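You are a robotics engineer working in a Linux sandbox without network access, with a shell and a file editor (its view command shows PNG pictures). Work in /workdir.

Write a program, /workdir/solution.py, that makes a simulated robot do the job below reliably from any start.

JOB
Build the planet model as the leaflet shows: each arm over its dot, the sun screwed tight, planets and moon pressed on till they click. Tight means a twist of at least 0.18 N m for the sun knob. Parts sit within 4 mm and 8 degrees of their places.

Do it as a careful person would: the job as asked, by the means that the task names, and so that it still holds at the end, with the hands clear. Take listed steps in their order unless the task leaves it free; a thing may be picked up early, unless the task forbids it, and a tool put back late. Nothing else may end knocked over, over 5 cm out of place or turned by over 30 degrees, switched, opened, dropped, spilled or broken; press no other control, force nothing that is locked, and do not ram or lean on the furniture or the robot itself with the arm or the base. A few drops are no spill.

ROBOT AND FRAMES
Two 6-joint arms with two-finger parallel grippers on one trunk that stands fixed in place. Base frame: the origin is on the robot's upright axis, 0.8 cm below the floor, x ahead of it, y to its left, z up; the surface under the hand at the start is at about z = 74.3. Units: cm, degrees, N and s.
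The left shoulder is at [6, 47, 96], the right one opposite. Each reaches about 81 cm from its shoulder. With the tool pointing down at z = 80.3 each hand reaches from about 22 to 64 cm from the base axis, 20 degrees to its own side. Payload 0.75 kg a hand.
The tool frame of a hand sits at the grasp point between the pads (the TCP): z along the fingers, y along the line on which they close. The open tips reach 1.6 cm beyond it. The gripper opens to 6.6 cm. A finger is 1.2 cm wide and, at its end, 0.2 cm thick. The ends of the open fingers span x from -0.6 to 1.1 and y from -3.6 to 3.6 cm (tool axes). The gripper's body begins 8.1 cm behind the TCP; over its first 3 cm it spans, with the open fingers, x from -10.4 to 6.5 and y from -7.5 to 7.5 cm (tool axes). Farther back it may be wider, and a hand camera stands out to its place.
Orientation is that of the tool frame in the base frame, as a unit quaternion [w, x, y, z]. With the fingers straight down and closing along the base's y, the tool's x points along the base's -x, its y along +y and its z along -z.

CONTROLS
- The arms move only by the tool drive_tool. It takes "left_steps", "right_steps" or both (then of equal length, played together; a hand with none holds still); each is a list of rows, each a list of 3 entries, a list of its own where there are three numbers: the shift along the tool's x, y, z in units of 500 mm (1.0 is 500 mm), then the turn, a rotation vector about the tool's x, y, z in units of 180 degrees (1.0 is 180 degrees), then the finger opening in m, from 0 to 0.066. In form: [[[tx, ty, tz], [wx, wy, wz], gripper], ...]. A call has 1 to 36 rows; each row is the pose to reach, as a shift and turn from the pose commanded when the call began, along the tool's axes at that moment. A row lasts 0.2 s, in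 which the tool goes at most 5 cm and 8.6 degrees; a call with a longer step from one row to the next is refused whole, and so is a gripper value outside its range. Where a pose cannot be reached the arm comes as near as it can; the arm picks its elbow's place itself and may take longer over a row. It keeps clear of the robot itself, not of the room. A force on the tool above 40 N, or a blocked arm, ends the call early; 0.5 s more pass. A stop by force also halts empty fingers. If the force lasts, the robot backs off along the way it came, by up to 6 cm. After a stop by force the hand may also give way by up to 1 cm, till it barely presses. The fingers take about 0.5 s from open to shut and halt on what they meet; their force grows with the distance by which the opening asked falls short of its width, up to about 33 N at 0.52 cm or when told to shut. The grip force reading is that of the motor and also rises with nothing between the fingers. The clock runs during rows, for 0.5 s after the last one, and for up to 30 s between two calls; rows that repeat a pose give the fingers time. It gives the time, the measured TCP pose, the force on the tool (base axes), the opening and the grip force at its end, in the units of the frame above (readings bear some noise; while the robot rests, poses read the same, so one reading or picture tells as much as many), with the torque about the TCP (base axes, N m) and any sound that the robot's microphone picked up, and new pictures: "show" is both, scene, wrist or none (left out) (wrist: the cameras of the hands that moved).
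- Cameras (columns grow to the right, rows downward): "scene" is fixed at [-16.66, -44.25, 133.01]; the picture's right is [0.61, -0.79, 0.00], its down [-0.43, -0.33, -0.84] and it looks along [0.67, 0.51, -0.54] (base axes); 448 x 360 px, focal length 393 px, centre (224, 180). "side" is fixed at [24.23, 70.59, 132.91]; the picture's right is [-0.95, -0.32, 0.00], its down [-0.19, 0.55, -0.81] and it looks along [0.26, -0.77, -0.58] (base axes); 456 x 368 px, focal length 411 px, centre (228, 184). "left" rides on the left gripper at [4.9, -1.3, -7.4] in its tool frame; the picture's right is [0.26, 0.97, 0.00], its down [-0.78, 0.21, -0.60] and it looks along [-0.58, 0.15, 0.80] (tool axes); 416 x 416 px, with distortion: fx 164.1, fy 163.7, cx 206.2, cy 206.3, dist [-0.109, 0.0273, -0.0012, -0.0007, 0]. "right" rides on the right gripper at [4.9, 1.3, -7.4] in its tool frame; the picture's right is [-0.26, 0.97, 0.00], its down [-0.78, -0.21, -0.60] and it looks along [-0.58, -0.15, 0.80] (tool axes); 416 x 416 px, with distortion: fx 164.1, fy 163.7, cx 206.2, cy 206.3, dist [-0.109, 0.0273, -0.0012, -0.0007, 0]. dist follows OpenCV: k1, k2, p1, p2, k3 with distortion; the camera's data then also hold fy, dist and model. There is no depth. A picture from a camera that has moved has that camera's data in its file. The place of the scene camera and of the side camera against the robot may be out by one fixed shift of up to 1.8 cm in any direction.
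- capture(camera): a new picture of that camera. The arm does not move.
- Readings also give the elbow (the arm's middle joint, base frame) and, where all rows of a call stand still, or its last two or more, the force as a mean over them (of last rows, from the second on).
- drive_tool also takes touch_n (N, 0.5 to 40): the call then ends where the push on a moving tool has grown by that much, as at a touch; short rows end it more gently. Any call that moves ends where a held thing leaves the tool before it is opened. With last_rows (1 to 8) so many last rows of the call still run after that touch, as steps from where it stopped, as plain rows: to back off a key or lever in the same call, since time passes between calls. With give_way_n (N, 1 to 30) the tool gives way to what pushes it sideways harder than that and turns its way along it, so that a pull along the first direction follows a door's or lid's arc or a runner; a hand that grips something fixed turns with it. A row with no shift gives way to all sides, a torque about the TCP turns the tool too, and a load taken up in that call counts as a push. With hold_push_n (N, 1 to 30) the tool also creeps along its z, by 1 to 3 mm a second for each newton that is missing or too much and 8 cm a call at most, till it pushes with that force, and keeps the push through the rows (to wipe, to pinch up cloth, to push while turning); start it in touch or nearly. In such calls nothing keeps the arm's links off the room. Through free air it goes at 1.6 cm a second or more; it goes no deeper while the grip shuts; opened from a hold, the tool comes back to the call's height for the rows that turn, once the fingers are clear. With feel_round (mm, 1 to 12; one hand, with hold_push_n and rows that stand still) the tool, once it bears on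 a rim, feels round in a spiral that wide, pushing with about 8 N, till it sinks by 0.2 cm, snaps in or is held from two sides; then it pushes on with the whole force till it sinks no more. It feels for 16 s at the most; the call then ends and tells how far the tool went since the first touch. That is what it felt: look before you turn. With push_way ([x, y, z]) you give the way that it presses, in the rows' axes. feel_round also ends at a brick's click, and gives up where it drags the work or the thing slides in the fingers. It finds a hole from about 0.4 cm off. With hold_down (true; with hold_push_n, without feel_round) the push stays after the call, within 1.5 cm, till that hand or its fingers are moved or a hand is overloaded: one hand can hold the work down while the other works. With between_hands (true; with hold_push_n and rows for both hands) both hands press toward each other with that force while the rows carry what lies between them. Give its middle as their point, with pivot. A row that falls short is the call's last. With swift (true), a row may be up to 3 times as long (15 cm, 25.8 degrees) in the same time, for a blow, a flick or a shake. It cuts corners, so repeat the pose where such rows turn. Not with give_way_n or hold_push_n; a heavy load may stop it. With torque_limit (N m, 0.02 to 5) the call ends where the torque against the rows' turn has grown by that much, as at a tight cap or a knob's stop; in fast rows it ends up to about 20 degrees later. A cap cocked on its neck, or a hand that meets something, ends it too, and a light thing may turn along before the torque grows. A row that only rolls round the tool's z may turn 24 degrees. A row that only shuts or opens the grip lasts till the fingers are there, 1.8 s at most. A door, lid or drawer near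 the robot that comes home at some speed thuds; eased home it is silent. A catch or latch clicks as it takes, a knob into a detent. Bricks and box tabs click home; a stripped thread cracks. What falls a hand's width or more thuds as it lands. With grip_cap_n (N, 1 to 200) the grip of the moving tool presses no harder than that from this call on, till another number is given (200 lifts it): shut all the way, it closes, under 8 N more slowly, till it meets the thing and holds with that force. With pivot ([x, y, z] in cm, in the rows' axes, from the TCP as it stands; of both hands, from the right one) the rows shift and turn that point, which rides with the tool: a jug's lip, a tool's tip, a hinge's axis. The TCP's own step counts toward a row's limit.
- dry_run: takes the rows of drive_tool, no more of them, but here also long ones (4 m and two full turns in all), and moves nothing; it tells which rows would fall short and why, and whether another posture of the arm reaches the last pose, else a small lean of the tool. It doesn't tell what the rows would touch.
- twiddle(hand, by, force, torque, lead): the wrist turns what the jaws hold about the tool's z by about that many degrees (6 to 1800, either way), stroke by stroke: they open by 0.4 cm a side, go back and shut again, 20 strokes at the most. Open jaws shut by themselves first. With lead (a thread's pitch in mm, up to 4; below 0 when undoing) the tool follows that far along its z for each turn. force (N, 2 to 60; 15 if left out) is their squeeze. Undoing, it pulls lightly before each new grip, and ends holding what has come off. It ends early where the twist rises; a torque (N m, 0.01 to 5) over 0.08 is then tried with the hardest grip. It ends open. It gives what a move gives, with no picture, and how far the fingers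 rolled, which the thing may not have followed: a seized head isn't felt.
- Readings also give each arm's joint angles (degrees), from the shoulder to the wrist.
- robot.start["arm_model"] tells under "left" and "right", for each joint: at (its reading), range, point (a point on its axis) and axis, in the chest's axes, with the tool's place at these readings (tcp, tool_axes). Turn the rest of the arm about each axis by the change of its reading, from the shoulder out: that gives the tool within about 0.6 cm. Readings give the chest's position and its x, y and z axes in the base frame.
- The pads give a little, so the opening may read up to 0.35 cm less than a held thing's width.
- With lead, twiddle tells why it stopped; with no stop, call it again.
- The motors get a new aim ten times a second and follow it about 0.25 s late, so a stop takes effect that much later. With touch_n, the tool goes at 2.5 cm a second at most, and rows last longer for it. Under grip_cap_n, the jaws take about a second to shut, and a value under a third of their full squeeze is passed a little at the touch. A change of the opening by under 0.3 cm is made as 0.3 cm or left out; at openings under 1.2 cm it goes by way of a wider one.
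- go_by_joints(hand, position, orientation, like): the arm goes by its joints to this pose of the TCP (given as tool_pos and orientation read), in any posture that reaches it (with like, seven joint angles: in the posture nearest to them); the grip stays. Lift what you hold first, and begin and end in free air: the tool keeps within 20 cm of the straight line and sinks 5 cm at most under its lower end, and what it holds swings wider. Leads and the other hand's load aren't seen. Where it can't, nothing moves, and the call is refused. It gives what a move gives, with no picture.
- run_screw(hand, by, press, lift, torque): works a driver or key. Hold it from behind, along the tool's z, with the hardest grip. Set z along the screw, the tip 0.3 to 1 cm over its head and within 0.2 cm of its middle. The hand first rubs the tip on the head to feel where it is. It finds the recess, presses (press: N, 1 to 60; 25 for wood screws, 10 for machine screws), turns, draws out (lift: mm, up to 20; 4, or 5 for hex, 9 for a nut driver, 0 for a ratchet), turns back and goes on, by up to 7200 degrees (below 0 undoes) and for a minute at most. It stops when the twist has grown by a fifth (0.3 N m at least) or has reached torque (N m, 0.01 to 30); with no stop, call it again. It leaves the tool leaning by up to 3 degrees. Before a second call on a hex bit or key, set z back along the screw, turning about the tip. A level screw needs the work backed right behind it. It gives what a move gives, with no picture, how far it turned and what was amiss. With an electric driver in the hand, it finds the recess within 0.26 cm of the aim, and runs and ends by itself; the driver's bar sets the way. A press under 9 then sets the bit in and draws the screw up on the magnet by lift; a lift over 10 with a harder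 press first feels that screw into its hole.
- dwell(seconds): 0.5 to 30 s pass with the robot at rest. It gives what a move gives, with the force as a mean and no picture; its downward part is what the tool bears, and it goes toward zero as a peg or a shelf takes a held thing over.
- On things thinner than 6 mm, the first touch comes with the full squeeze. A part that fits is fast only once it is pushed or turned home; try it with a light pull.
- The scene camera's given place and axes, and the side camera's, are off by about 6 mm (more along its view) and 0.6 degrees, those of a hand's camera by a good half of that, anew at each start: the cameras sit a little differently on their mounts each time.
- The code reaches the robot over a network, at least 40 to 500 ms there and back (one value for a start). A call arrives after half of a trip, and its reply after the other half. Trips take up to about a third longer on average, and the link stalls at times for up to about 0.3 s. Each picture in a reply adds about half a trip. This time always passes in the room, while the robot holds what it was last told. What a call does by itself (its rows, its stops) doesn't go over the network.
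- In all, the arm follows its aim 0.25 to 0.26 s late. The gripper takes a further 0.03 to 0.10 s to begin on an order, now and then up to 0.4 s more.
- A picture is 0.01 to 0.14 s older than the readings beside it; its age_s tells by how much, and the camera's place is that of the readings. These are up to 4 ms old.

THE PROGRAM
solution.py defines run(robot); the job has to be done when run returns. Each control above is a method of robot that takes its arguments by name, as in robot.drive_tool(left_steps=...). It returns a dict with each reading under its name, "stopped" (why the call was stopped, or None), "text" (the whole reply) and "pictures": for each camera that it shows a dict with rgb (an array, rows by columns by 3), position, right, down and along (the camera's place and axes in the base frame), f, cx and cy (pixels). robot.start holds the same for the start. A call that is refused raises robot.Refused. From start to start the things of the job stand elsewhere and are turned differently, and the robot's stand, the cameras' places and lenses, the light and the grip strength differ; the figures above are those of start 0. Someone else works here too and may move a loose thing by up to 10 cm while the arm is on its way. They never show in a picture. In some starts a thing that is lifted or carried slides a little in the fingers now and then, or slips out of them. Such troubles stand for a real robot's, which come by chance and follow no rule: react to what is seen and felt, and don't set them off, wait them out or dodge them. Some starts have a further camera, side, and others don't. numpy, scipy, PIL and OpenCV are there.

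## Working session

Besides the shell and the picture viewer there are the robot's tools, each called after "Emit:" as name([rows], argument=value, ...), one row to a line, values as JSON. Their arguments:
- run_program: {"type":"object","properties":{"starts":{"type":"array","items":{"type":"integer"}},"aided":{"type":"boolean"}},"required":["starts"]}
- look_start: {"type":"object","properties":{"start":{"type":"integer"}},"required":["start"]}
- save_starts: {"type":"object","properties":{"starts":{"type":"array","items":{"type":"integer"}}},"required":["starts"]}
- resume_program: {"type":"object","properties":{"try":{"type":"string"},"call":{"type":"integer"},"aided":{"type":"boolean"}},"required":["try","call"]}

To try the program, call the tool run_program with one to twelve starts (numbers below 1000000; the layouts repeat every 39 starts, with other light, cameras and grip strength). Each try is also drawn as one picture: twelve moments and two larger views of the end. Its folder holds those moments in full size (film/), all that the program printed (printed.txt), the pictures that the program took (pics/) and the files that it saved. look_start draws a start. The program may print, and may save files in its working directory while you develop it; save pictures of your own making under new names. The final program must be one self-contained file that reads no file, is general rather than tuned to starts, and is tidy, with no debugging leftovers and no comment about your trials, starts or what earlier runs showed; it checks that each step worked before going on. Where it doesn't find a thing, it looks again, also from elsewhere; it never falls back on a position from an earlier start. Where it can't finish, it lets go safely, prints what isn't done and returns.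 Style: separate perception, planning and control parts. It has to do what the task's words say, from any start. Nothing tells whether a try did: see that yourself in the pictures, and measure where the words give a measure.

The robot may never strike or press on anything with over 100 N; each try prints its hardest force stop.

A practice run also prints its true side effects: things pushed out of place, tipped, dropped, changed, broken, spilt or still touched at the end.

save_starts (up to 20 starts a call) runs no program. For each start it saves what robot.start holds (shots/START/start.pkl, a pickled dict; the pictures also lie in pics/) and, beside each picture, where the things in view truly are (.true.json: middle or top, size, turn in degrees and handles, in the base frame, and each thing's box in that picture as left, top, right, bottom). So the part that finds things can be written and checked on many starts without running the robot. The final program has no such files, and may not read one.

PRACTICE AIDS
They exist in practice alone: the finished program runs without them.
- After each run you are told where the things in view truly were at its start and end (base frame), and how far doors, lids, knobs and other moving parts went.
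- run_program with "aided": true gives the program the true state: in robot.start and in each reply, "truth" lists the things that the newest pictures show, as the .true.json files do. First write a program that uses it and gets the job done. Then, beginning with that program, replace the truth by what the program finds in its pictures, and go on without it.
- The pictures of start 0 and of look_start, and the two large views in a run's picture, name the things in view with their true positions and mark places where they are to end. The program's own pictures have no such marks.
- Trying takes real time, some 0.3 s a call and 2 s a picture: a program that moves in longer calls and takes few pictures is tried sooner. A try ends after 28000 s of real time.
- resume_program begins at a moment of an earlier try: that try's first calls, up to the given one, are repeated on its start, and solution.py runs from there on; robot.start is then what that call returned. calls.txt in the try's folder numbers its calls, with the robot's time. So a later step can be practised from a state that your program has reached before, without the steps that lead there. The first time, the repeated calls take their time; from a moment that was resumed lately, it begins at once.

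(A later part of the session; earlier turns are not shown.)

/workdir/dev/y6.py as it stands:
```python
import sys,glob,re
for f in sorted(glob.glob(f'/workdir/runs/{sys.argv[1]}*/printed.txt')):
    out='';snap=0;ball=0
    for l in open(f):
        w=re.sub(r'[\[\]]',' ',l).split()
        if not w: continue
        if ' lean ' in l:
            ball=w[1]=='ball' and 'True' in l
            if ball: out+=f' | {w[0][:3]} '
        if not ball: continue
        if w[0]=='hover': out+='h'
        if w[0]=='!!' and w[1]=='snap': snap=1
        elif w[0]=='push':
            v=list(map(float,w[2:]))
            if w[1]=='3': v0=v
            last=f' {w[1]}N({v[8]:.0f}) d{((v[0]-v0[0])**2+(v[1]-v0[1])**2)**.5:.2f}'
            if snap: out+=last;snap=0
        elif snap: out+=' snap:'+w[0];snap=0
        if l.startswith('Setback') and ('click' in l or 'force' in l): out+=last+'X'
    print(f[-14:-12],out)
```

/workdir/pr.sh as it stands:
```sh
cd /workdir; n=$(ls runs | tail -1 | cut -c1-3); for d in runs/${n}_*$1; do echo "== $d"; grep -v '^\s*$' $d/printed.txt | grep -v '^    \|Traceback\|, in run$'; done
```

Emit:
run_program(starts=[13,17,19,20,21,22,23,24,25,27,29,31], aided=true)

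```text
start 13: the program ran to its end; ended at 2030 s after 1263 calls; force stops 0; side effects: none; picture: runs/036_start13/film.png
truly, at the start (base frame, cm): star dial middle [47.9, -1.6, 79.9], turned -96.0 degrees; saturn arm middle [42.8, 15.0, 78.4], turned -3.0 degrees; jupiter arm middle [32.3, -28.0, 77.7], turned -81.0 degrees; mars arm middle [37.8, 20.9, 77.3], turned -7.0 degrees; earth arm middle [42.2, -29.4, 76.3], turned -123.0 degrees; venus arm middle [52.4, 26.0, 76.0], turned -156.0 degrees; mercury arm middle [53.9, -32.9, 75.3], turned -64.0 degrees; spacer collar middle [60.9, 19.5, 74.2], turned 118.0 degrees; saturn ball middle [60.7, 25.2, 75.1], turned -96.0 degrees; jupiter ball middle [47.6, -20.1, 75.4], turned 28.0 degrees; mars ball middle [44.8, 31.8, 74.7], turned -107.0 degrees; earth ball middle [54.7, -17.8, 74.8], turned 11.0 degrees; moon ball middle [26.6, -20.6, 74.4], turned 79.0 degrees; venus ball middle [55.2, 14.9, 74.8], turned 11.0 degrees; mercury ball middle [59.3, -27.5, 74.6], turned 29.0 degrees; sun knob middle [53.4, -23.9, 75.8], turned 13.0 degrees
truly, at the end (base frame, cm): star dial middle [48.0, -1.7, 79.9], turned -95.0 degrees; saturn arm middle [48.5, 3.6, 81.2], turned 84.0 degrees; jupiter arm middle [47.6, -6.3, 81.8], turned -95.0 degrees; mars arm middle [51.4, -0.1, 82.5], turned 25.0 degrees; earth arm middle [43.9, -3.6, 83.1], turned -155.0 degrees; venus arm middle [49.8, -3.0, 83.8], turned -35.0 degrees; mercury arm middle [46.8, -0.9, 84.4], turned 145.0 degrees; spacer collar middle [48.0, -1.7, 84.6], turned 72.0 degrees; saturn ball middle [49.1, 9.8, 87.1], turned -115.0 degrees; jupiter ball middle [22.0, -2.2, 6.2], turned 81.0 degrees; mars ball middle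 [55.6, 1.8, 86.6], turned -58.0 degrees; earth ball middle [41.8, -4.6, 86.8], turned -63.0 degrees; moon ball middle [39.1, -5.9, 86.4], turned 19.0 degrees; venus ball middle [52.3, -4.7, 86.7], turned 67.0 degrees; mercury ball middle [44.9, 0.4, 86.5], turned 72.0 degrees; sun knob middle [48.0, -1.7, 87.3], turned -30.0 degrees

start 17: the program ran to its end; ended at 1400 s after 919 calls; force stops 0; side effects: none; picture: runs/036_start17/film.png
truly, at the start (base frame, cm): star dial middle [47.4, 9.7, 79.8], turned -85.0 degrees; saturn arm middle [28.5, 32.9, 78.5], turned -84.0 degrees; jupiter arm middle [31.0, -2.5, 77.6], turned 96.0 degrees; mars arm middle [34.3, 34.8, 77.2], turned -84.0 degrees; earth arm middle [39.8, -13.7, 76.5], turned -84.0 degrees; venus arm middle [46.4, 29.5, 75.9], turned 100.0 degrees; mercury arm middle [46.3, -19.3, 75.2], turned -156.0 degrees; spacer collar middle [45.5, 42.9, 74.1], turned 102.0 degrees; saturn ball middle [54.8, 44.1, 75.0], turned 148.0 degrees; jupiter ball middle [64.2, -18.9, 75.3], turned 58.0 degrees; mars ball middle [40.0, 41.5, 74.6], turned -169.0 degrees; earth ball middle [31.5, 7.0, 74.7], turned -150.0 degrees; moon ball middle [31.8, -17.2, 74.3], turned -82.0 degrees; venus ball middle [41.1, 27.4, 74.7], turned -170.0 degrees; mercury ball middle [59.2, -19.5, 74.5], turned -175.0 degrees; sun knob middle [27.9, 12.6, 75.7], turned 158.0 degrees
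truly, at the end (base frame, cm): star dial middle [47.5, 9.8, 79.8], turned -88.0 degrees; saturn arm middle [47.3, 15.1, 81.1], turned 92.0 degrees; jupiter arm middle [47.6, 5.2, 81.7], turned -88.0 degrees; mars arm middle [50.7, 11.8, 82.4], turned 32.0 degrees; earth arm middle [43.7, 7.3, 83.0], turned -147.0 degrees; venus arm middle [49.4, 8.8, 83.6], turned -27.0 degrees; mercury arm middle [46.2, 10.5, 84.3], turned 152.0 degrees; spacer collar middle [47.5, 9.8, 84.5], turned -29.0 degrees; saturn ball middle [47.0, 21.3, 87.0], turned 114.0 degrees; jupiter ball middle [47.8, -0.2, 87.2], turned 87.0 degrees; mars ball middle [54.6, 14.2, 86.5], turned 113.0 degrees; earth ball middle [41.7, 6.1, 86.6], turned 175.0 degrees; moon ball middle [39.2, 4.5, 86.3], turned -133.0 degrees; venus ball middle [52.1, 7.4, 86.6], turned 139.0 degrees; mercury ball middle [44.1, 11.6, 86.4], turned -131.0 degrees; sun knob middle [47.5, 9.8, 87.2], turned 6.0 degrees

start 19: the program ran to its end; ended at 1549 s after 977 calls; force stops 0; side effects: none; picture: runs/036_start19/film.png
truly, at the start (base frame, cm): star dial middle [45.9, 7.4, 79.8], turned -87.0 degrees; saturn arm middle [28.0, 29.2, 78.4], turned -67.0 degrees; jupiter arm middle [29.9, -15.0, 77.6], turned -96.0 degrees; mars arm middle [35.4, 31.7, 77.1], turned -87.0 degrees; earth arm middle [37.6, -17.0, 76.4], turned -87.0 degrees; venus arm middle [41.4, 32.1, 75.8], turned -87.0 degrees; mercury arm middle [43.5, -15.2, 75.2], turned -87.0 degrees; spacer collar middle [35.9, 40.7, 74.0], turned 173.0 degrees; saturn ball middle [48.3, 39.0, 74.9], turned -110.0 degrees; jupiter ball middle [57.0, -8.2, 75.2], turned 24.0 degrees; mars ball middle [57.5, 24.2, 74.5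], turned -101.0 degrees; earth ball middle [47.7, -15.8, 74.7], turned 60.0 degrees; moon ball middle [57.9, -25.5, 74.3], turned 166.0 degrees; venus ball middle [38.8, 24.1, 74.6], turned -121.0 degrees; mercury ball middle [49.5, -23.6, 74.4], turned 80.0 degrees; sun knob middle [28.6, 7.4, 75.6], turned -58.0 degrees
truly, at the end (base frame, cm): star dial middle [46.0, 7.3, 79.8], turned -88.0 degrees; saturn arm middle [45.9, 12.7, 81.0], turned 92.0 degrees; jupiter arm middle [46.2, 2.8, 81.7], turned -88.0 degrees; mars arm middle [49.2, 9.3, 82.3], turned 32.0 degrees; earth arm middle [42.2, 5.0, 82.9], turned -149.0 degrees; venus arm middle [48.0, 6.3, 83.6], turned -28.0 degrees; mercury arm middle [44.7, 8.0, 84.2], turned 152.0 degrees; spacer collar middle [46.0, 7.3, 84.4], turned 49.0 degrees; saturn ball middle [45.6, 18.9, 86.9], turned -130.0 degrees; jupiter ball middle [46.4, -2.7, 87.2], turned 37.0 degrees; mars ball middle [53.2, 11.7, 86.5], turned -95.0 degrees; earth ball middle [40.2, 3.8, 86.6], turned 90.0 degrees; moon ball middle [37.7, 2.2, 86.2], turned -164.0 degrees; venus ball middle [50.6, 4.8, 86.5], turned 178.0 degrees; mercury ball middle [42.7, 9.1, 86.3], turned 148.0 degrees; sun knob middle [46.0, 7.3, 87.2], turned -79.0 degrees

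start 20: the program ran to its end; ended at 444 s after 283 calls; force stops 0; side effects: none; picture: runs/036_start20/film.png
truly, at the start (base frame, cm): star dial middle [50.6, 0.7, 80.8], turned -89.0 degrees; saturn arm middle [34.9, 24.0, 79.5], turned -89.0 degrees; jupiter arm middle [35.4, -23.7, 78.8], turned -89.0 degrees; mars arm middle [40.9, 25.3, 78.2], turned -89.0 degrees; earth arm middle [41.4, -23.5, 77.5], turned -89.0 degrees; venus arm middle [49.0, 21.7, 76.9], turned 94.0 degrees; mercury arm middle [64.2, -23.2, 76.2], turned -24.0 degrees; spacer collar middle [53.3, 28.2, 75.1], turned -89.0 degrees; saturn ball middle [60.1, 28.8, 76.0], turned -89.0 degrees; jupiter ball middle [65.5, -30.9, 76.3], turned 47.0 degrees; mars ball middle [44.9, 33.7, 75.6], turned -73.0 degrees; earth ball middle [33.7, 1.2, 75.7], turned 92.0 degrees; moon ball middle [50.2, -28.9, 75.3], turned 119.0 degrees; venus ball middle [57.8, 19.3, 75.7], turned -145.0 degrees; mercury ball middle [30.6, -14.0, 74.7], turned -55.0 degrees; sun knob middle [32.2, 8.9, 76.7], turned 130.0 degrees
truly, at the end (base frame, cm): star dial middle [50.5, 0.6, 80.8], turned -89.0 degrees; saturn arm middle [50.5, 6.0, 82.1], turned 90.0 degrees; jupiter arm middle [50.6, -3.9, 82.8], turned -89.0 degrees; mars arm middle [53.8, 2.6, 83.4], turned 31.0 degrees; earth arm middle [46.7, -1.6, 84.0], turned -149.0 degrees; venus arm middle [52.4, -0.4, 84.7], turned -29.0 degrees; mercury arm middle [64.2, -23.2, 76.2], turned -24.0 degrees; spacer collar middle [53.3, 28.2, 75.1], turned -89.0 degrees; saturn ball middle [60.0, 28.8, 76.0], turned -89.0 degrees; jupiter ball middle [65.5, -30.9, 76.3], turned 47.0 degrees; mars ball middle [44.9, 33.7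, 75.6], turned -73.0 degrees; earth ball middle [33.7, 1.2, 75.7], turned 92.0 degrees; moon ball middle [50.2, -28.9, 75.3], turned 119.0 degrees; venus ball middle [57.8, 19.3, 75.7], turned -145.0 degrees; mercury ball middle [30.6, -14.0, 74.7], turned -55.0 degrees; sun knob middle [32.2, 8.9, 76.7], turned 130.0 degrees

start 21: the program ran to its end; ended at 1473 s after 1018 calls; force stops 0; side effects: none; picture: runs/036_start21/film.png
truly, at the start (base frame, cm): star dial middle [53.8, -6.3, 81.0], turned -95.0 degrees; saturn arm middle [40.5, 18.5, 79.7], turned -95.0 degrees; jupiter arm middle [36.4, -29.0, 79.0], turned -95.0 degrees; mars arm middle [47.0, 17.3, 78.4], turned 84.0 degrees; earth arm middle [42.4, -29.5, 77.7], turned -95.0 degrees; venus arm middle [47.7, 26.5, 77.1], turned -6.0 degrees; mercury arm middle [42.1, -38.5, 76.4], turned 171.0 degrees; spacer collar middle [60.4, 26.1, 75.3], turned -65.0 degrees; saturn ball middle [65.6, 23.9, 76.2], turned 168.0 degrees; jupiter ball middle [50.1, -29.3, 76.5], turned 47.0 degrees; mars ball middle [61.1, 17.5, 75.8], turned 2.0 degrees; earth ball middle [53.7, -38.9, 75.9], turned -162.0 degrees; moon ball middle [65.0, -22.8, 75.5], turned 123.0 degrees; venus ball middle [54.6, 11.5, 75.9], turned -34.0 degrees; mercury ball middle [65.5, -27.7, 75.7], turned -170.0 degrees; sun knob middle [34.9, -14.0, 76.9], turned 99.0 degrees
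truly, at the end (base frame, cm): star dial middle [54.1, -6.7, 81.0], turned -95.0 degrees; saturn arm middle [54.5, -1.3, 82.3], turned 85.0 degrees; jupiter arm middle [53.6, -11.2, 82.9], turned -95.0 degrees; mars arm middle [57.5, -5.1, 83.6], turned 25.0 degrees; earth arm middle [50.0, -8.6, 84.2], turned -154.0 degrees; venus arm middle [55.8, -7.9, 84.9], turned -35.0 degrees; mercury arm middle [52.9, -5.8, 85.5], turned 145.0 degrees; spacer collar middle [54.1, -6.7, 85.7], turned -129.0 degrees; saturn ball middle [55.1, 4.9, 88.2], turned 151.0 degrees; jupiter ball middle [53.1, -16.6, 88.4], turned 63.0 degrees; mars ball middle [61.7, -3.1, 87.7], turned 4.0 degrees; earth ball middle [47.9, -9.6, 87.9], turned -85.0 degrees; moon ball middle [45.2, -10.9, 87.5], turned 165.0 degrees; venus ball middle [58.3, -9.7, 87.8], turned -73.0 degrees; mercury ball middle [51.0, -4.5, 87.6], turned -157.0 degrees; sun knob middle [54.1, -6.7, 88.4], turned 75.0 degrees

start 22: the program ran to its end; ended at 1548 s after 946 calls; force stops 0; side effects: none; picture: runs/036_start22/film.png
truly, at the start (base frame, cm): star dial middle [47.7, 5.0, 80.4], turned -95.0 degrees; saturn arm middle [34.4, 29.7, 79.0], turned -95.0 degrees; jupiter arm middle [28.7, -11.8, 78.2], turned 91.0 degrees; mars arm middle [32.4, 15.9, 77.8], turned -92.0 degrees; earth arm middle [47.4, -17.6, 76.8], turned -101.0 degrees; venus arm middle [42.5, 34.5, 76.4], turned -111.0 degrees; mercury arm middle [42.5, -17.1, 75.8], turned -95.0 degrees; spacer collar middle [53.1, 20.8, 74.7], turned 98.0 degrees; saturn ball middle [59.8, 32.1, 75.5], turned -95.0 degrees; jupiter ball middle [59.0, -25.7, 75.8], turned 81.0 degrees; mars ball middle [54.3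, 31.3, 75.1], turned -96.0 degrees; earth ball middle [53.7, -28.1, 75.3], turned -76.0 degrees; moon ball middle [55.2, -11.9, 74.9], turned 159.0 degrees; venus ball middle [43.9, 21.4, 75.2], turned -137.0 degrees; mercury ball middle [40.9, -26.3, 75.0], turned -162.0 degrees; sun knob middle [29.3, 1.5, 76.2], turned -169.0 degrees
truly, at the end (base frame, cm): star dial middle [47.4, 4.7, 80.4], turned -94.0 degrees; saturn arm middle [47.8, 10.1, 81.7], turned 86.0 degrees; jupiter arm middle [47.1, 0.1, 82.3], turned -94.0 degrees; mars arm middle [50.8, 6.3, 82.9], turned 26.0 degrees; earth arm middle [43.4, 2.8, 83.6], turned -154.0 degrees; venus arm middle [49.2, 3.5, 84.2], turned -34.0 degrees; mercury arm middle [46.2, 5.5, 84.9], turned 146.0 degrees; spacer collar middle [47.4, 4.7, 85.0], turned 135.0 degrees; saturn ball middle [48.3, 16.3, 87.5], turned -124.0 degrees; jupiter ball middle [46.8, -5.3, 87.8], turned 97.0 degrees; mars ball middle [55.0, 8.3, 87.1], turned -125.0 degrees; earth ball middle [41.3, 1.7, 87.2], turned -25.0 degrees; moon ball middle [38.6, 0.4, 86.8], turned -170.0 degrees; venus ball middle [51.7, 1.8, 87.1], turned 179.0 degrees; mercury ball middle [44.3, 6.8, 86.9], turned -154.0 degrees; sun knob middle [47.4, 4.7, 87.8], turned 137.0 degrees

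start 23: the program ran to its end; ended at 2230 s after 1222 calls; force stops 0; side effects: none; picture: runs/036_start23/film.png
truly, at the start (base frame, cm): star dial middle [46.1, -5.1, 81.0], turned -94.0 degrees; saturn arm middle [32.3, 19.4, 79.6], turned -94.0 degrees; jupiter arm middle [29.1, -28.1, 79.0], turned -94.0 degrees; mars arm middle [38.3, 20.2, 78.3], turned -94.0 degrees; earth arm middle [35.1, -28.5, 77.6], turned -94.0 degrees; venus arm middle [56.7, 26.3, 77.0], turned -168.0 degrees; mercury arm middle [41.1, -27.3, 76.4], turned -94.0 degrees; spacer collar middle [47.7, 10.9, 75.3], turned -70.0 degrees; saturn ball middle [29.9, 7.0, 76.1], turned 82.0 degrees; jupiter ball middle [48.0, -23.7, 76.4], turned 143.0 degrees; mars ball middle [46.7, 22.8, 75.7], turned 27.0 degrees; earth ball middle [56.4, -27.2, 75.9], turned -63.0 degrees; moon ball middle [39.7, -36.3, 75.5], turned -21.0 degrees; venus ball middle [30.2, -1.2, 75.8], turned -36.0 degrees; mercury ball middle [34.6, -20.5, 75.6], turned 179.0 degrees; sun knob middle [28.2, -9.9, 76.8], turned 25.0 degrees
truly, at the end (base frame, cm): star dial middle [45.8, -4.9, 81.0], turned -92.0 degrees; saturn arm middle [46.1, 0.4, 82.3], turned 87.0 degrees; jupiter arm middle [45.6, -9.5, 82.9], turned -92.0 degrees; mars arm middle [49.1, -3.2, 83.5], turned 28.0 degrees; earth arm middle [41.8, -7.1, 84.2], turned -152.0 degrees; venus arm middle [47.6, -6.1, 84.8], turned -33.0 degrees; mercury arm middle [44.5, -4.2, 85.4], turned 147.0 degrees; spacer collar middle [45.8, -5.0, 85.6], turned 1.0 degrees; saturn ball middle [46.4, 6.6, 88.1], turned 114.0 degrees; jupiter ball middle [45.4, -14.9, 88.4], turned 171.0 degrees; mars ball middle [53.2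, -1.1, 87.7], turned 84.0 degrees; earth ball middle [39.8, -8.2, 87.8], turned -16.0 degrees; moon ball middle [37.1, -9.6, 87.4], turned 36.0 degrees; venus ball middle [50.1, -7.8, 87.7], turned -19.0 degrees; mercury ball middle [42.6, -2.9, 87.5], turned -132.0 degrees; sun knob middle [45.8, -4.9, 88.4], turned -47.0 degrees

start 24: the program ran to its end; ended at 1622 s after 1037 calls; force stops 0; side effects: none; picture: runs/036_start24/film.png
truly, at the start (base frame, cm): star dial middle [48.6, 3.6, 79.9], turned -174.0 degrees; saturn arm middle [28.8, 26.2, 78.5], turned -83.0 degrees; jupiter arm middle [32.2, -23.7, 77.6], turned 120.0 degrees; mars arm middle [34.6, 28.1, 77.3], turned -83.0 degrees; earth arm middle [40.7, -20.2, 76.5], turned -83.0 degrees; venus arm middle [40.5, 29.0, 76.0], turned -83.0 degrees; mercury arm middle [47.5, -17.5, 75.3], turned 141.0 degrees; spacer collar middle [55.7, 26.1, 74.2], turned 136.0 degrees; saturn ball middle [55.1, 33.5, 75.0], turned -22.0 degrees; jupiter ball middle [58.2, -17.9, 75.3], turned 178.0 degrees; mars ball middle [51.5, 25.9, 74.6], turned -86.0 degrees; earth ball middle [56.6, -12.2, 74.8], turned 12.0 degrees; moon ball middle [63.6, -21.6, 74.4], turned 164.0 degrees; venus ball middle [25.5, 10.9, 73.9], turned -33.0 degrees; mercury ball middle [62.2, -25.7, 74.5], turned -128.0 degrees; sun knob middle [31.0, -3.8, 75.7], turned -82.0 degrees
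truly, at the end (base frame, cm): star dial middle [48.3, 3.8, 79.9], turned -174.0 degrees; saturn arm middle [53.6, 4.4, 81.2], turned 6.0 degrees; jupiter arm middle [43.7, 3.4, 81.8], turned -175.0 degrees; mars arm middle [50.5, 0.8, 82.4], turned -55.0 degrees; earth arm middle [45.8, 7.5, 83.1], turned 124.0 degrees; venus arm middle [47.4, 1.9, 83.7], turned -114.0 degrees; mercury arm middle [48.9, 5.2, 84.4], turned 65.0 degrees; spacer collar middle [48.2, 3.9, 84.5], turned 118.0 degrees; saturn ball middle [59.8, 5.0, 87.0], turned 5.0 degrees; jupiter ball middle [38.3, 3.0, 87.3], turned -97.0 degrees; mars ball middle [53.1, -3.0, 86.6], turned -147.0 degrees; earth ball middle [44.4, 9.5, 86.7], turned 61.0 degrees; moon ball middle [42.7, 11.9, 86.3], turned -170.0 degrees; venus ball middle [46.1, -0.9, 86.6], turned 131.0 degrees; mercury ball middle [49.9, 7.3, 86.4], turned -80.0 degrees; sun knob middle [48.3, 3.8, 87.3], turned 121.0 degrees

start 25: the program ran to its end; ended at 2174 s after 1124 calls; force stops 0; side effects: none; picture: runs/036_start25/film.png
truly, at the start (base frame, cm): star dial middle [52.0, 6.7, 81.1], turned -88.0 degrees; saturn arm middle [35.7, 29.6, 79.7], turned -88.0 degrees; jupiter arm middle [37.5, -18.0, 79.1], turned -88.0 degrees; mars arm middle [41.6, 31.0, 78.5], turned -88.0 degrees; earth arm middle [46.4, -16.5, 77.5], turned -15.0 degrees; venus arm middle [47.6, 31.4, 77.2], turned -88.0 degrees; mercury arm middle [56.1, -25.8, 76.5], turned 16.0 degrees; spacer collar middle [49.5, 40.4, 75.4], turned -26.0 degrees; saturn ball middle [54.4, 24.7, 76.3], turned 87.0 degrees; jupiter ball middle [66.5, -13.8, 76.6], turned -96.0 degrees; mars ball middle [44.2, 22.1, 75.8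], turned -93.0 degrees; earth ball middle [66.0, -8.3, 76.0], turned 157.0 degrees; moon ball middle [50.0, -21.8, 75.6], turned -52.0 degrees; venus ball middle [55.7, 30.5, 76.0], turned 97.0 degrees; mercury ball middle [56.2, -17.7, 75.7], turned 165.0 degrees; sun knob middle [58.1, -10.6, 77.0], turned -132.0 degrees
truly, at the end (base frame, cm): star dial middle [51.6, 6.8, 81.1], turned -87.0 degrees; saturn arm middle [51.2, 12.2, 82.4], turned 94.0 degrees; jupiter arm middle [51.8, 2.3, 83.0], turned -87.0 degrees; mars arm middle [54.8, 8.9, 83.7], turned 33.0 degrees; earth arm middle [47.8, 4.5, 84.3], turned -148.0 degrees; venus arm middle [53.5, 5.8, 84.9], turned -27.0 degrees; mercury arm middle [50.3, 7.5, 85.6], turned 152.0 degrees; spacer collar middle [51.6, 6.8, 85.7], turned -115.0 degrees; saturn ball middle [50.8, 18.4, 88.3], turned 73.0 degrees; jupiter ball middle [52.1, -3.2, 88.5], turned -93.0 degrees; mars ball middle [58.7, 11.4, 87.8], turned -45.0 degrees; earth ball middle [45.8, 3.2, 87.9], turned -46.0 degrees; moon ball middle [43.2, 1.7, 87.5], turned 1.0 degrees; venus ball middle [56.2, 4.4, 87.9], turned 26.0 degrees; mercury ball middle [48.2, 8.6, 87.7], turned -178.0 degrees; sun knob middle [51.6, 6.8, 88.5], turned 104.0 degrees

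start 27: the program ran to its end; ended at 2415 s after 1307 calls; force stops 0; side effects: none; picture: runs/036_start27/film.png
truly, at the start (base frame, cm): star dial middle [51.1, 3.3, 79.7], turned -91.0 degrees; saturn arm middle [36.1, 27.1, 78.3], turned -91.0 degrees; jupiter arm middle [35.0, 7.4, 77.5], turned 90.0 degrees; mars arm middle [42.1, 28.2, 77.1], turned -91.0 degrees; earth arm middle [37.9, -16.3, 76.1], turned 145.0 degrees; venus arm middle [48.1, 28.1, 75.8], turned -91.0 degrees; mercury arm middle [62.4, -24.3, 75.1], turned -97.0 degrees; spacer collar middle [61.1, 35.8, 74.0], turned -142.0 degrees; saturn ball middle [56.1, 21.7, 74.8], turned -146.0 degrees; jupiter ball middle [42.7, -29.7, 75.1], turned 17.0 degrees; mars ball middle [40.9, 20.3, 74.4], turned -19.0 degrees; earth ball middle [50.5, -20.8, 74.6], turned 105.0 degrees; moon ball middle [64.6, -15.0, 74.2], turned 28.0 degrees; venus ball middle [46.7, 34.7, 74.5], turned -65.0 degrees; mercury ball middle [57.7, -17.3, 74.3], turned 158.0 degrees; sun knob middle [32.8, -27.0, 75.5], turned 76.0 degrees
truly, at the end (base frame, cm): star dial middle [50.7, 3.4, 79.7], turned -90.0 degrees; saturn arm middle [50.8, 8.8, 81.0], turned 90.0 degrees; jupiter arm middle [50.7, -1.1, 81.6], turned -91.0 degrees; mars arm middle [54.0, 5.3, 82.2], turned 30.0 degrees; earth arm middle [46.9, 1.2, 82.9], turned -150.0 degrees; venus arm middle [52.6, 2.3, 83.5], turned -31.0 degrees; mercury arm middle [49.5, 4.2, 84.2], turned 150.0 degrees; spacer collar middle [50.7, 3.4, 84.3], turned 160.0 degrees; saturn ball middle [50.8, 15.0, 86.9], turned -160.0 degrees; jupiter ball middle [50.6, -6.6, 87.1], turned 78.0 degrees; mars ball middle [58.0, 7.7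, 86.4], turned 26.0 degrees; earth ball middle [44.8, 0.0, 86.5], turned 152.0 degrees; moon ball middle [42.2, -1.4, 86.1], turned 43.0 degrees; venus ball middle [55.2, 0.7, 86.5], turned -168.0 degrees; mercury ball middle [47.5, 5.4, 86.2], turned 168.0 degrees; sun knob middle [50.7, 3.4, 87.1], turned 127.0 degrees

start 29: the program ran to its end; ended at 1439 s after 933 calls; force stops 0; side effects: none; picture: runs/036_start29/film.png
truly, at the start (base frame, cm): star dial middle [46.7, 0.5, 81.3], turned -88.0 degrees; saturn arm middle [30.5, 23.6, 79.9], turned -88.0 degrees; jupiter arm middle [32.2, -24.1, 79.3], turned -88.0 degrees; mars arm middle [36.4, 24.9, 78.7], turned -88.0 degrees; earth arm middle [55.0, -28.6, 77.7], turned 1.0 degrees; venus arm middle [45.4, 19.7, 77.4], turned -149.0 degrees; mercury arm middle [38.0, -21.8, 76.7], turned -64.0 degrees; spacer collar middle [53.0, 34.6, 75.6], turned -38.0 degrees; saturn ball middle [57.8, 23.6, 76.5], turned 20.0 degrees; jupiter ball middle [56.9, -22.3, 76.8], turned 83.0 degrees; mars ball middle [52.4, 21.8, 76.0], turned -31.0 degrees; earth ball middle [30.3, -4.8, 76.2], turned 126.0 degrees; moon ball middle [62.2, -21.8, 75.8], turned 128.0 degrees; venus ball middle [44.0, 33.2, 76.2], turned -11.0 degrees; mercury ball middle [49.5, -16.0, 75.9], turned -85.0 degrees; sun knob middle [32.3, -12.2, 77.2], turned -88.0 degrees
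truly, at the end (base frame, cm): star dial middle [46.4, 0.2, 81.3], turned -87.0 degrees; saturn arm middle [46.2, 5.5, 82.6], turned 92.0 degrees; jupiter arm middle [46.6, -4.4, 83.2], turned -88.0 degrees; mars arm middle [49.6, 2.2, 83.9], turned 32.0 degrees; earth arm middle [42.6, -2.2, 84.5], turned -148.0 degrees; venus arm middle [48.3, -0.9, 85.1], turned -28.0 degrees; mercury arm middle [45.1, 0.8, 85.8], turned 152.0 degrees; spacer collar middle [46.4, 0.1, 86.0], turned -115.0 degrees; saturn ball middle [45.9, 11.7, 88.5], turned 6.0 degrees; jupiter ball middle [46.8, -9.8, 88.7], turned 103.0 degrees; mars ball middle [53.5, 4.6, 88.0], turned -62.0 degrees; earth ball middle [40.7, -3.5, 88.1], turned -145.0 degrees; moon ball middle [38.1, -5.1, 87.8], turned 149.0 degrees; venus ball middle [51.0, -2.3, 88.1], turned -101.0 degrees; mercury ball middle [43.0, 1.9, 87.9], turned -99.0 degrees; sun knob middle [46.4, 0.2, 88.7], turned 154.0 degrees

start 31: the program ran to its end; ended at 1623 s after 1021 calls; force stops 0; side effects: none; picture: runs/036_start31/film.png
truly, at the start (base frame, cm): star dial middle [50.6, 1.9, 81.0], turned 179.0 degrees; saturn arm middle [33.3, 28.4, 79.5], turned -94.0 degrees; jupiter arm middle [29.8, -26.0, 78.8], turned -108.0 degrees; mars arm middle [40.3, 26.0, 78.4], turned -92.0 degrees; earth arm middle [38.7, -22.8, 77.7], turned -92.0 degrees; venus arm middle [46.3, 25.9, 77.1], turned -92.0 degrees; mercury arm middle [53.5, -16.8, 76.4], turned -129.0 degrees; spacer collar middle [51.9, 33.9, 75.3], turned -151.0 degrees; saturn ball middle [60.7, 33.1, 76.2], turned -165.0 degrees; jupiter ball middle [49.9, -31.4, 76.5], turned -11.0 degrees; mars ball middle [59.4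, 20.6, 75.8], turned -92.0 degrees; earth ball middle [42.9, -15.9, 75.9], turned -14.0 degrees; moon ball middle [33.9, -6.6, 75.5], turned 143.0 degrees; venus ball middle [32.1, 4.2, 75.9], turned -89.0 degrees; mercury ball middle [59.0, -25.8, 75.7], turned 136.0 degrees; sun knob middle [57.7, -30.6, 76.9], turned -88.0 degrees
truly, at the end (base frame, cm): star dial middle [49.9, 1.7, 81.0], turned 180.0 degrees; saturn arm middle [55.3, 1.7, 82.3], turned 0.0 degrees; jupiter arm middle [45.3, 1.7, 82.9], turned -179.0 degrees; mars arm middle [51.8, -1.6, 83.6], turned -61.0 degrees; earth arm middle [47.8, 5.7, 84.2], turned 119.0 degrees; venus arm middle [48.8, -0.1, 84.9], turned -121.0 degrees; mercury arm middle [50.7, 3.0, 85.5], turned 59.0 degrees; spacer collar middle [49.9, 1.8, 85.7], turned 130.0 degrees; saturn ball middle [61.5, 1.7, 88.3], turned -147.0 degrees; jupiter ball middle [49.9, -31.5, 76.5], turned -11.0 degrees; mars ball middle [54.0, -5.6, 87.7], turned -150.0 degrees; earth ball middle [46.7, 7.7, 87.9], turned 49.0 degrees; moon ball middle [45.2, 10.3, 87.5], turned 168.0 degrees; venus ball middle [47.3, -2.7, 87.8], turned -88.0 degrees; mercury ball middle [51.9, 5.0, 87.6], turned 161.0 degrees; sun knob middle [49.9, 1.7, 88.4], turned 179.0 degrees
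```

```bash
cd /workdir; sh pr.sh | grep -v '^  [^!]\|checkpoint\|True\|^real\|snap' | cut -c1-130 | uniq -c; cd dev; python y6.py 036 | cut -c1-220
```

```text
      1 == runs/036_start13
      1   !! None stopped in row 5 (left hand): the held thing left the tool; the commanded pose is now the measured one
      1 Setback: stopped in row 5 (left hand): the held thing left the tool; the commanded pose is now the measured one
      1 mars arm left lean 22 yb 60 cost 2.6 False 299.2
      1 earth arm right lean 30 yb -120 cost 2.0 False 352.4
      1   !! None stopped in row 5 (right hand): the held thing left the tool; the commanded pose is now the measured one
      1 Setback: stopped in row 5 (right hand): the held thing left the tool; the commanded pose is now the measured one
      1   !! None stopped in row 19 (right hand): the torque grew by the amount asked; the commanded pose is now the measured one
      1   !! None stopped in row 3 (left hand): the torque grew by the amount asked; the commanded pose is now the measured one
      1 Setback: the mars ball does not click
      1 Setback: the jupiter ball does not go over its pin
      1 jupiter ball right lean 30 yb -90 cost 0.3 False 1807.2
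      1   !! thud None
      1 Stopped: the jupiter ball is nowhere to be seen
      1 Not done: jupiter ball
      1 == runs/036_start17
      1 mercury arm right lean 22 yb -60 cost 2.7 False 89.4
      1   !! None stopped in row 32 (left hand): the torque grew by the amount asked; the commanded pose is now the measured one
      1   !! None stopped in row 16 (left hand): the torque grew by the amount asked; the commanded pose is now the measured one
      1   !! None stopped in row 3 (left hand): the torque grew by the amount asked; the commanded pose is now the measured one
      1 mercury ball right lean 30 yb -90 cost 1.1 False 896.6
      1 The planet model is built.
      1 == runs/036_start19
      1 mercury arm right lean 30 yb -60 cost 1.7 False 302.2
      1   !! None stopped in row 30 (left hand): the torque grew by the amount asked; the commanded pose is now the measured one
      1   !! None stopped in row 9 (left hand): the torque grew by the amount asked; the commanded pose is now the measured one
      1 mercury ball right lean 30 yb -90 cost 0.9 False 897.0
      1 Setback: the saturn ball does not go over its pin
      1 saturn ball left lean 30 yb -90 cost 0.3 False 1375.6
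      1 The planet model is built.
      1 == runs/036_start20
      1 venus arm left lean 30 yb 90 cost 3.3 False 297.8
      1 Stopped: there is no way to bring the mercury arm to its seat
      1 Not done: mercury arm, spacer collar, sun knob, venus ball, mercury ball, mars ball, moon ball, earth ball, saturn ball, jupiter b
      1 == runs/036_start21
      1 saturn arm left lean 35 yb -120 cost 2.0 False 43.8
      1 mercury arm right lean 30 yb -60 cost 1.7 False 302.6
      1   !! None stopped in row 19 (right hand): the torque grew by the amount asked; the commanded pose is now the measured one
      1   !! None stopped in row 4 (right hand): the torque grew by the amount asked; the commanded pose is now the measured one
      1 venus ball left lean 30 yb -90 cost 0.7 False 883.6
      1 mars ball left lean 30 yb -90 cost 0.9 False 1077.0
      1 The planet model is built.
      1 == runs/036_start22
      1 jupiter arm right lean 35 yb -60 cost 2.1 False 90.8
      1 mercury arm right lean 30 yb -60 cost 3.5 False 358.0
      1   !! None stopped in row 19 (left hand): the torque grew by the amount asked; the commanded pose is now the measured one
      1   !! None stopped in row 3 (left hand): the torque grew by the amount asked; the commanded pose is now the measured one
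      1 mercury ball right lean 35 yb -90 cost 1.0 False 1030.6
      1 The planet model is built.
      1 == runs/036_start23
      1 venus arm left lean 12 yb 120 cost 4.4 False 316.4
      1   !! None stopped in row 26 (right hand): the torque grew by the amount asked; the commanded pose is now the measured one
      1   !! None stopped in row 3 (right hand): the torque grew by the amount asked; the commanded pose is now the measured one
      1 Setback: the mars ball does not go over its pin
      1 mars ball left lean 35 yb -90 cost 0.5 False 1342.8
      1 Setback: the jupiter ball does not go over its pin
      1 jupiter ball right lean 30 yb -90 cost 0.3 False 1848.8
      1 jupiter ball right lean -6 yb 62 cost 3.2 False 1932.1
      1 jupiter ball right lean -61 yb 161 cost 0.9 False 2010.4
      1 jupiter ball right lean -51 yb 24 cost 0.9 False 2096.2
      1 The planet model is built.
      1 == runs/036_start24
      1 jupiter arm right lean 35 yb -120 cost 1.8 False 85.7
      1   !! None stopped in row 27 (left hand): the torque grew by the amount asked; the commanded pose is now the measured one
      1   !! None stopped in row 9 (left hand): the torque grew by the amount asked; the commanded pose is now the measured one
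      1 mercury ball right lean 30 yb -90 cost 1.1 False 972.4
      1 jupiter ball right lean -33 yb -64 cost 2.8 False 1490.4
      1 The planet model is built.
      1 == runs/036_start25
      1 earth arm right lean 35 yb -120 cost 2.3 False 105.1
      1 mercury arm right lean 30 yb -120 cost 2.0 False 377.6
      1   !! None stopped in row 26 (left hand): the torque grew by the amount asked; the commanded pose is now the measured one
      1   !! None stopped in row 9 (left hand): the torque grew by the amount asked; the commanded pose is now the measured one
      1 mercury ball right lean 30 yb -90 cost 1.1 False 1263.8
      1 earth ball right lean -8 yb 96 cost 6.7 False 1614.7
      1 earth ball right lean -62 yb 83 cost 2.5 False 1741.9
      1 earth ball right lean -34 yb -134 cost 1.0 False 1837.3
      1 The planet model is built.
      1 == runs/036_start27
      1 mercury arm right lean 30 yb -120 cost 2.0 False 490.8
      1 Setback: the mercury arm is not where it was
      1 mercury arm left lean 30 yb -60 cost 4.4 False 570.9
      1 Setback: no free way for the right hand
      1 mercury arm left lean 30 yb -60 cost 4.5 False 570.9
      2   !! None stopped in row 3 (left hand): the torque grew by the amount asked; the commanded pose is now the measured one
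      1 Setback: the mercury ball does not go over its pin
      1 mercury ball right lean 40 yb -90 cost 0.7 False 1589.8
      1 jupiter ball right lean -23 yb -175 cost 0.7 False 2188.8
      1 jupiter ball right lean -53 yb -10 cost 0.9 False 2261.3
      1 The planet model is built.
      1 == runs/036_start29
      1   !! None stopped in row 20 (left hand): the torque grew by the amount asked; the commanded pose is now the measured one
      1   !! None stopped in row 9 (left hand): the torque grew by the amount asked; the commanded pose is now the measured one
      1 The planet model is built.
      1 == runs/036_start31
      1 venus arm left lean 30 yb -60 cost 1.4 False 279.7
      1 mercury arm right lean 30 yb 90 cost 3.3 False 425.0
      1   !! None stopped in row 17 (left hand): the torque grew by the amount asked; the commanded pose is now the measured one
      1   !! None stopped in row 3 (right hand): the torque grew by the amount asked; the commanded pose is now the measured one
      1 mercury ball right lean 35 yb -90 cost 1.1 False 1176.4
      1 Stopped: no hand can press on the saturn ball
      1 Not done: saturn ball, jupiter ball
13  | ven hh 17N(19) d0.07 | mer h 13N(14) d0.16 | mar h 25N(28) d0.27X 25N(30) d0.05 | moo h snap:in | ear h snap:checkpoint | sat hhh 13N(15) d0.09 | jup hhhh
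17  | ven h snap:in | mer h 13N(17) d0.05 | mar h 13N(15) d0.09 | moo h 13N(16) d0.07 | ear hh snap:in | sat hh 13N(17) d0.07 | jup h 13N(15) d0.03
19  | ven h 13N(16) d0.02 | mer h snap:in | mar h 13N(14) d0.01 | moo h 13N(15) d0.04 | ear h 17N(21) d0.06 | sat hhhh | sat h 13N(17) d0.10 | jup h 17N(19) d0.08
20 
21  | ven h 13N(14) d0.14 | mer h 13N(16) d0.10 | mar h snap:in | moo h 13N(14) d0.05 | ear h snap:in | sat h 17N(18) d0.08 | jup h 17N(19) d0.08
22  | ven h 13N(15) d0.04 | mer h 17N(20) d0.02 | mar h 17N(22) d0.05 | moo h snap:in | ear h 13N(15) d0.05 | sat h 13N(15) d0.04 | jup h 21N(24) d0.16
23  | ven h 13N(15) d0.05 | mer h 17N(22) d0.02 | mar hhhh | mar h 17N(18) d0.16 | moo h 13N(17) d0.03 | ear h 17N(21) d0.02 | sat h 13N(15) d0.18 | jup hhhh | jup h 13N(17) d0.01
24  | ven h 13N(17) d0.04 | mer h 13N(15) d0.02 | mar h 13N(14) d0.04 | moo h 13N(17) d0.02 | ear h 13N(15) d0.01 | sat hhhh 17N(20) d0.06 | jup h 17N(20) d0.06
25  | ven hh 13N(15) d0.06 | mer h 13N(16) d0.08 | mar hh snap:in | moo h 13N(15) d0.07 | ear h 13N(16) d0.05 | sat h snap:in | jup h 17N(22) d0.07
27  | ven h 13N(13) d0.05 | mer hhhh | mer h 17N(6) d1.37 | mar h 17N(20) d0.04 | moo h 17N(18) d0.08 | ear h 17N(21) d0.11 | sat h 17N(21) d0.04 | jup h 17N(20) d0.02
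29  | ven h 13N(17) d0.06 | mer h 13N(15) d0.06 | mar h 13N(18) d0.02 | moo h 17N(19) d0.03 | ear h 17N(19) d0.09 | sat h 17N(19) d0.09 | jup h 13N(15) d0.04
31  | ven h snap:in | mer h snap:checkpoint | mar h snap:in | moo h 17N(22) d0.02 | ear h snap:in | sat hh
```

```bash
cd /workdir && f(){ awk "/checkpoint $2 /{p=1} p{print} /checkpoint $3/{if(p)exit}" runs/036_start$1/printed.txt | grep -v "^  fit\|^  at\|^  closed\|checkpoint" | sed 's/np.float64//g; s/array//' | cut -c1-${4:-150}; echo; }; f 13 jupiterball xx 170; f 19 saturnball saturnball0; f 23 marsball marsball0
```

```text
  inspect jupiter ball (([-0.01,  0.02,  0.14,  0.  , -0.  ,  0.  ]), (2.0411029073857407), (0.0)) [235, 236, 237, 238] 4 ([47.5, -20.2, 75.4], 28.0, 0, [73.6, 77.1])
  axis [-0.02 -0.17  0.99] tilt 10 ev 0.8/0.0
jupiter ball right lean 30 yb -90 cost 1.0 True 1762.3
  hold 242 True [ 0.05 -0.07  0.   -0.   -0.   -0.  ] 2.9 ([47.6, -20.3, 81.6], 25.0, 5, [79.7, 83.5])
  pin [-0.01  0.05  0.    0.   -0.   -0.  ] merit 0.55 [243, 244]
  hold 245 True [-0.   -0.02  0.    0.    0.    0.  ] 2.9 ([47.3, -11.8, 88.6], -4.0, 4, [86.7, 90.5])
  hover [ 0.06  0.09  0.91  0.26 -0.23 -0.15]
  dip [-0.03 -0.01  0.33 -0.25  0.35 -0.12] [-11.2  -8.4   5.1]
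  in [-0.    0.07  0.31  0.1   0.08  0.14] [ 2.   0.7 11.7]
  in [-0.    0.07  0.31  0.1   0.08  0.14] [ 2.   0.7 11.7]
  hold 246 True [ 0. -0.  0.  0.  0.  0.] 2.9 ([47.0, -11.7, 88.8], -3.0, 4, [86.9, 90.7])
  hover [-0.01  0.02  0.9   0.22 -0.22  0.08]
  dip [-0.07 -0.07  0.35 -0.2   0.2   0.23] [-7.  -4.8  4.5]
  in [-0.07  0.03  0.3   0.08  0.33 -0.07] [ 3.6  0.  10.8]
  in [-0.07  0.03  0.3   0.08  0.33 -0.07] [ 3.6  0.  10.8]
  hold 247 True [-0. -0.  0.  0.  0.  0.] 2.9 ([47.1, -11.8, 88.7], -3.0, 6, [86.7, 90.7])
  hover [-0.02 -0.09  0.92  0.13 -0.28 -0.11]
  dip [-0.1  -0.12  0.36 -0.24  0.3  -0.01] [-8.9 -6.8  5. ]
  in [-0.08  0.01  0.31  0.32  0.1  -0.02] [ 5.7  4.1 11.2]
  in [-0.08  0.01  0.31  0.32  0.1  -0.02] [ 5.7  4.1 11.2]
  hold 248 True [ 0. -0.  0.  0.  0.  0.] 2.9 ([47.1, -11.7, 88.8], -3.0, 9, [86.7, 90.8])
  hover [ 0.09  0.08  0.81  0.1  -0.04 -0.05]
  dip [ 0.07  0.07  0.32 -0.    0.48 -0.27] [-7.9 -4.8  4.3]
  in [ 0.06  0.15  0.27  0.49  0.29 -0.  ] [ 6.7  4.2 10. ]
  in [ 0.06  0.15  0.27  0.49  0.29 -0.  ] [ 6.7  4.2 10. ]
Setback: the jupiter ball does not go over its pin
jupiter ball right lean 30 yb -90 cost 0.3 False 1807.2
  hold 249 True [-0.01 -0.01  0.01 -0.    0.    0.  ] 2.92 ([30.6, -21.2, 80.7], 52.0, 15, [78.4, 82.9])
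  hold 250 True [ 0.   -0.    0.01 -0.   -0.    0.  ] 2.92 ([30.6, -21.3, 76.3], 52.0, 15, [74.0, 78.5])
  !! thud None
  put ([22.0, -2.2, 6.2], 81.0, 112, [3.7, 8.6])
  inspect jupiter ball False [252, 253, 254, 255] 4 ([22.0, -2.2, 6.2], 81.0, 112, [3.7, 8.6])
Stopped: the jupiter ball is nowhere to be seen
Not done: jupiter ball
real 3485 cpu 152 views 292
                                                                                                                                                                          

  inspect saturn ball (([-0.01, -0.01,  0.14, -0.45,  0.71, -0.54]), (1.7361775518566347), (0.8374605336291625)) [186, 187, 188, 189] 4 ([48.3, 38.9, 
  axis [-0.01  0.01  1.  ] tilt 1 ev 57.6/55.1
saturn ball left lean 30 yb -90 cost 0.7 True 1322.7
  hold 193 True [-0.04  0.01  0.02  0.01  0.    0.  ] 4.25 ([48.3, 38.9, 81.0], -111.0, 0, [79.5, 82.4])
  pin [ 0.04 -0.02  0.   -0.    0.   -0.  ] merit 0.54 [194, 195]
  hold 196 True [ 0.    0.01  0.01  0.01 -0.01  0.  ] 4.25 ([45.7, 18.9, 88.0], -125.0, 0, [86.5, 89.5])
  hover [ 0.1  -0.04  0.79 -0.07 -0.4   0.04]
  dip [ 0.16 -0.03  0.63 -0.   -0.17 -0.  ] [-9.8  4.6  8. ]
  in [ 0.2  -0.04  0.59 -0.51 -0.34 -0.11] [ 2.6  0.5 12.4]
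  in [ 0.2  -0.04  0.59 -0.51 -0.34 -0.11] [ 2.6  0.5 12.4]
  hold 197 True [ 0.    0.01  0.02  0.02 -0.01  0.  ] 4.25 ([45.7, 18.8, 88.0], -125.0, 2, [86.5, 89.6])
  hover [ 0.06 -0.08  0.88 -0.19 -0.48  0.19]
  dip [ 0.04 -0.06  0.61 -0.13 -0.06  0.24] [-5.5  3.6  6.7]
  in [ 0.06 -0.07  0.56 -0.23 -0.29  0.05] [ 3.6  0.  14.8]
  in [ 0.06 -0.07  0.56 -0.23 -0.29  0.05] [ 3.6  0.  14.8]
  hold 198 True [ 0.01  0.01  0.02  0.03 -0.02 -0.  ] 4.25 ([45.6, 18.9, 88.0], -125.0, 3, [86.4, 89.6])
  hover [ 0.13 -0.06  0.83 -0.34 -0.52  0.07]
  dip [ 0.15 -0.01  0.61 -0.31 -0.31  0.28] [-8.8  4.6  8.3]
  in [ 0.17  0.01  0.59 -0.31 -0.21  0.27] [-9.   5.5 11. ]
  in [ 0.17  0.01  0.59 -0.31 -0.21  0.27] [-9.   5.5 11. ]
  hold 199 True [ 0.    0.01  0.01  0.03 -0.01  0.01] 4.25 ([45.8, 18.9, 88.2], -125.0, 4, [86.6, 89.8])
  hover [-0.06  0.04  1.06 -0.19 -0.43  0.01]
  dip [-0.14  0.07  0.67  0.   -0.03 -0.1 ] [-9.7  6.   7.7]
  in [-0.11  0.05  0.65 -0.3   0.08 -0.06] [-0.5  1.9 14.1]
  in [-0.11  0.05  0.65 -0.3   0.08 -0.06] [-0.5  1.9 14.1]
Setback: the saturn ball does not go over its pin

  inspect mars ball (([ 0.02, -0.02,  0.06,  0.  , -0.  ,  0.11]), (1.2762426146327994), (0.0)) [139, 140, 141, 142] 4 ([46.7, 22.8, 75.7], 27.0, 0, [
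  axis [0.05 0.01 1.  ] tilt 3 ev 0.3/-0.9
mars ball left lean 35 yb -90 cost 2.2 True 1270.4
  hold 146 True [ 0.   -0.01 -0.    0.   -0.    0.  ] 1.55 ([46.9, 22.8, 81.9], 27.0, 0, [80.9, 83.0])
  pin [-0.02  0.07  0.    0.   -0.    0.95] merit 0.65 [147, 148]
  hold 149 True [ 0.  0. -0.  0. -0. -0.] 1.55 ([53.3, -1.4, 89.4], 73.0, 1, [88.4, 90.5])
  hover [-0.01 -0.06  0.91  0.   -0.25 -0.14]
  dip [ 0.12 -0.11  0.36  0.33 -0.13 -0.23] [-8.6  9.3  3.3]
  in [ 0.2  -0.13  0.33 -0.57 -0.17 -0.15] [ 2.5 -2.5  9.4]
  in [ 0.2  -0.13  0.33 -0.57 -0.17 -0.15] [ 2.5 -2.5  9.4]
  hold 150 True [-0.01 -0.   -0.    0.    0.   -0.  ] 1.55 ([53.1, -1.1, 88.8], 72.0, 1, [87.7, 89.8])
  hover [ 0.07 -0.04  0.9  -0.11 -0.24  0.04]
  dip [ 0.09 -0.1   0.68  0.02 -0.25 -0.02] [-12.6  11.2   5. ]
  in [ 0.16 -0.16  0.64 -0.37 -0.34 -0.07] [ 3.8 -3.8 11.7]
  in [ 0.16 -0.16  0.64 -0.37 -0.34 -0.07] [ 3.8 -3.8 11.7]
  hold 151 True [-0.  0. -0.  0.  0. -0.] 1.55 ([53.1, -1.1, 88.6], 72.0, 1, [87.5, 89.6])
  hover [-0.06 -0.09  0.84  0.02 -0.31  0.05]
  dip [-0.08 -0.06  0.48  0.19 -0.1   0.07] [-5.6  5.5  4.5]
  in [ 0.03 -0.13  0.46 -0.26 -0.3   0.07] [-5.1  2.3  8.7]
  in [ 0.03 -0.13  0.46 -0.26 -0.3   0.07] [-5.1  2.3  8.7]
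  hold 152 True [ 0. -0. -0.  0. -0.  0.] 1.59 ([53.3, -1.1, 88.7], 73.0, 2, [87.7, 89.8])
  hover [ 0.16  0.06  1.01 -0.34 -0.36  0.15]
  dip [ 0.16  0.01  0.49 -0.45 -0.17  0.28] [ 5.7 -4.8  6.1]
  in [ 0.18  0.01  0.48 -0.57 -0.15  0.37] [ 7.2 -5.3 11.2]
  in [ 0.18  0.01  0.48 -0.57 -0.15  0.37] [ 7.2 -5.3 11.2]
Setback: the mars ball does not go over its pin
```

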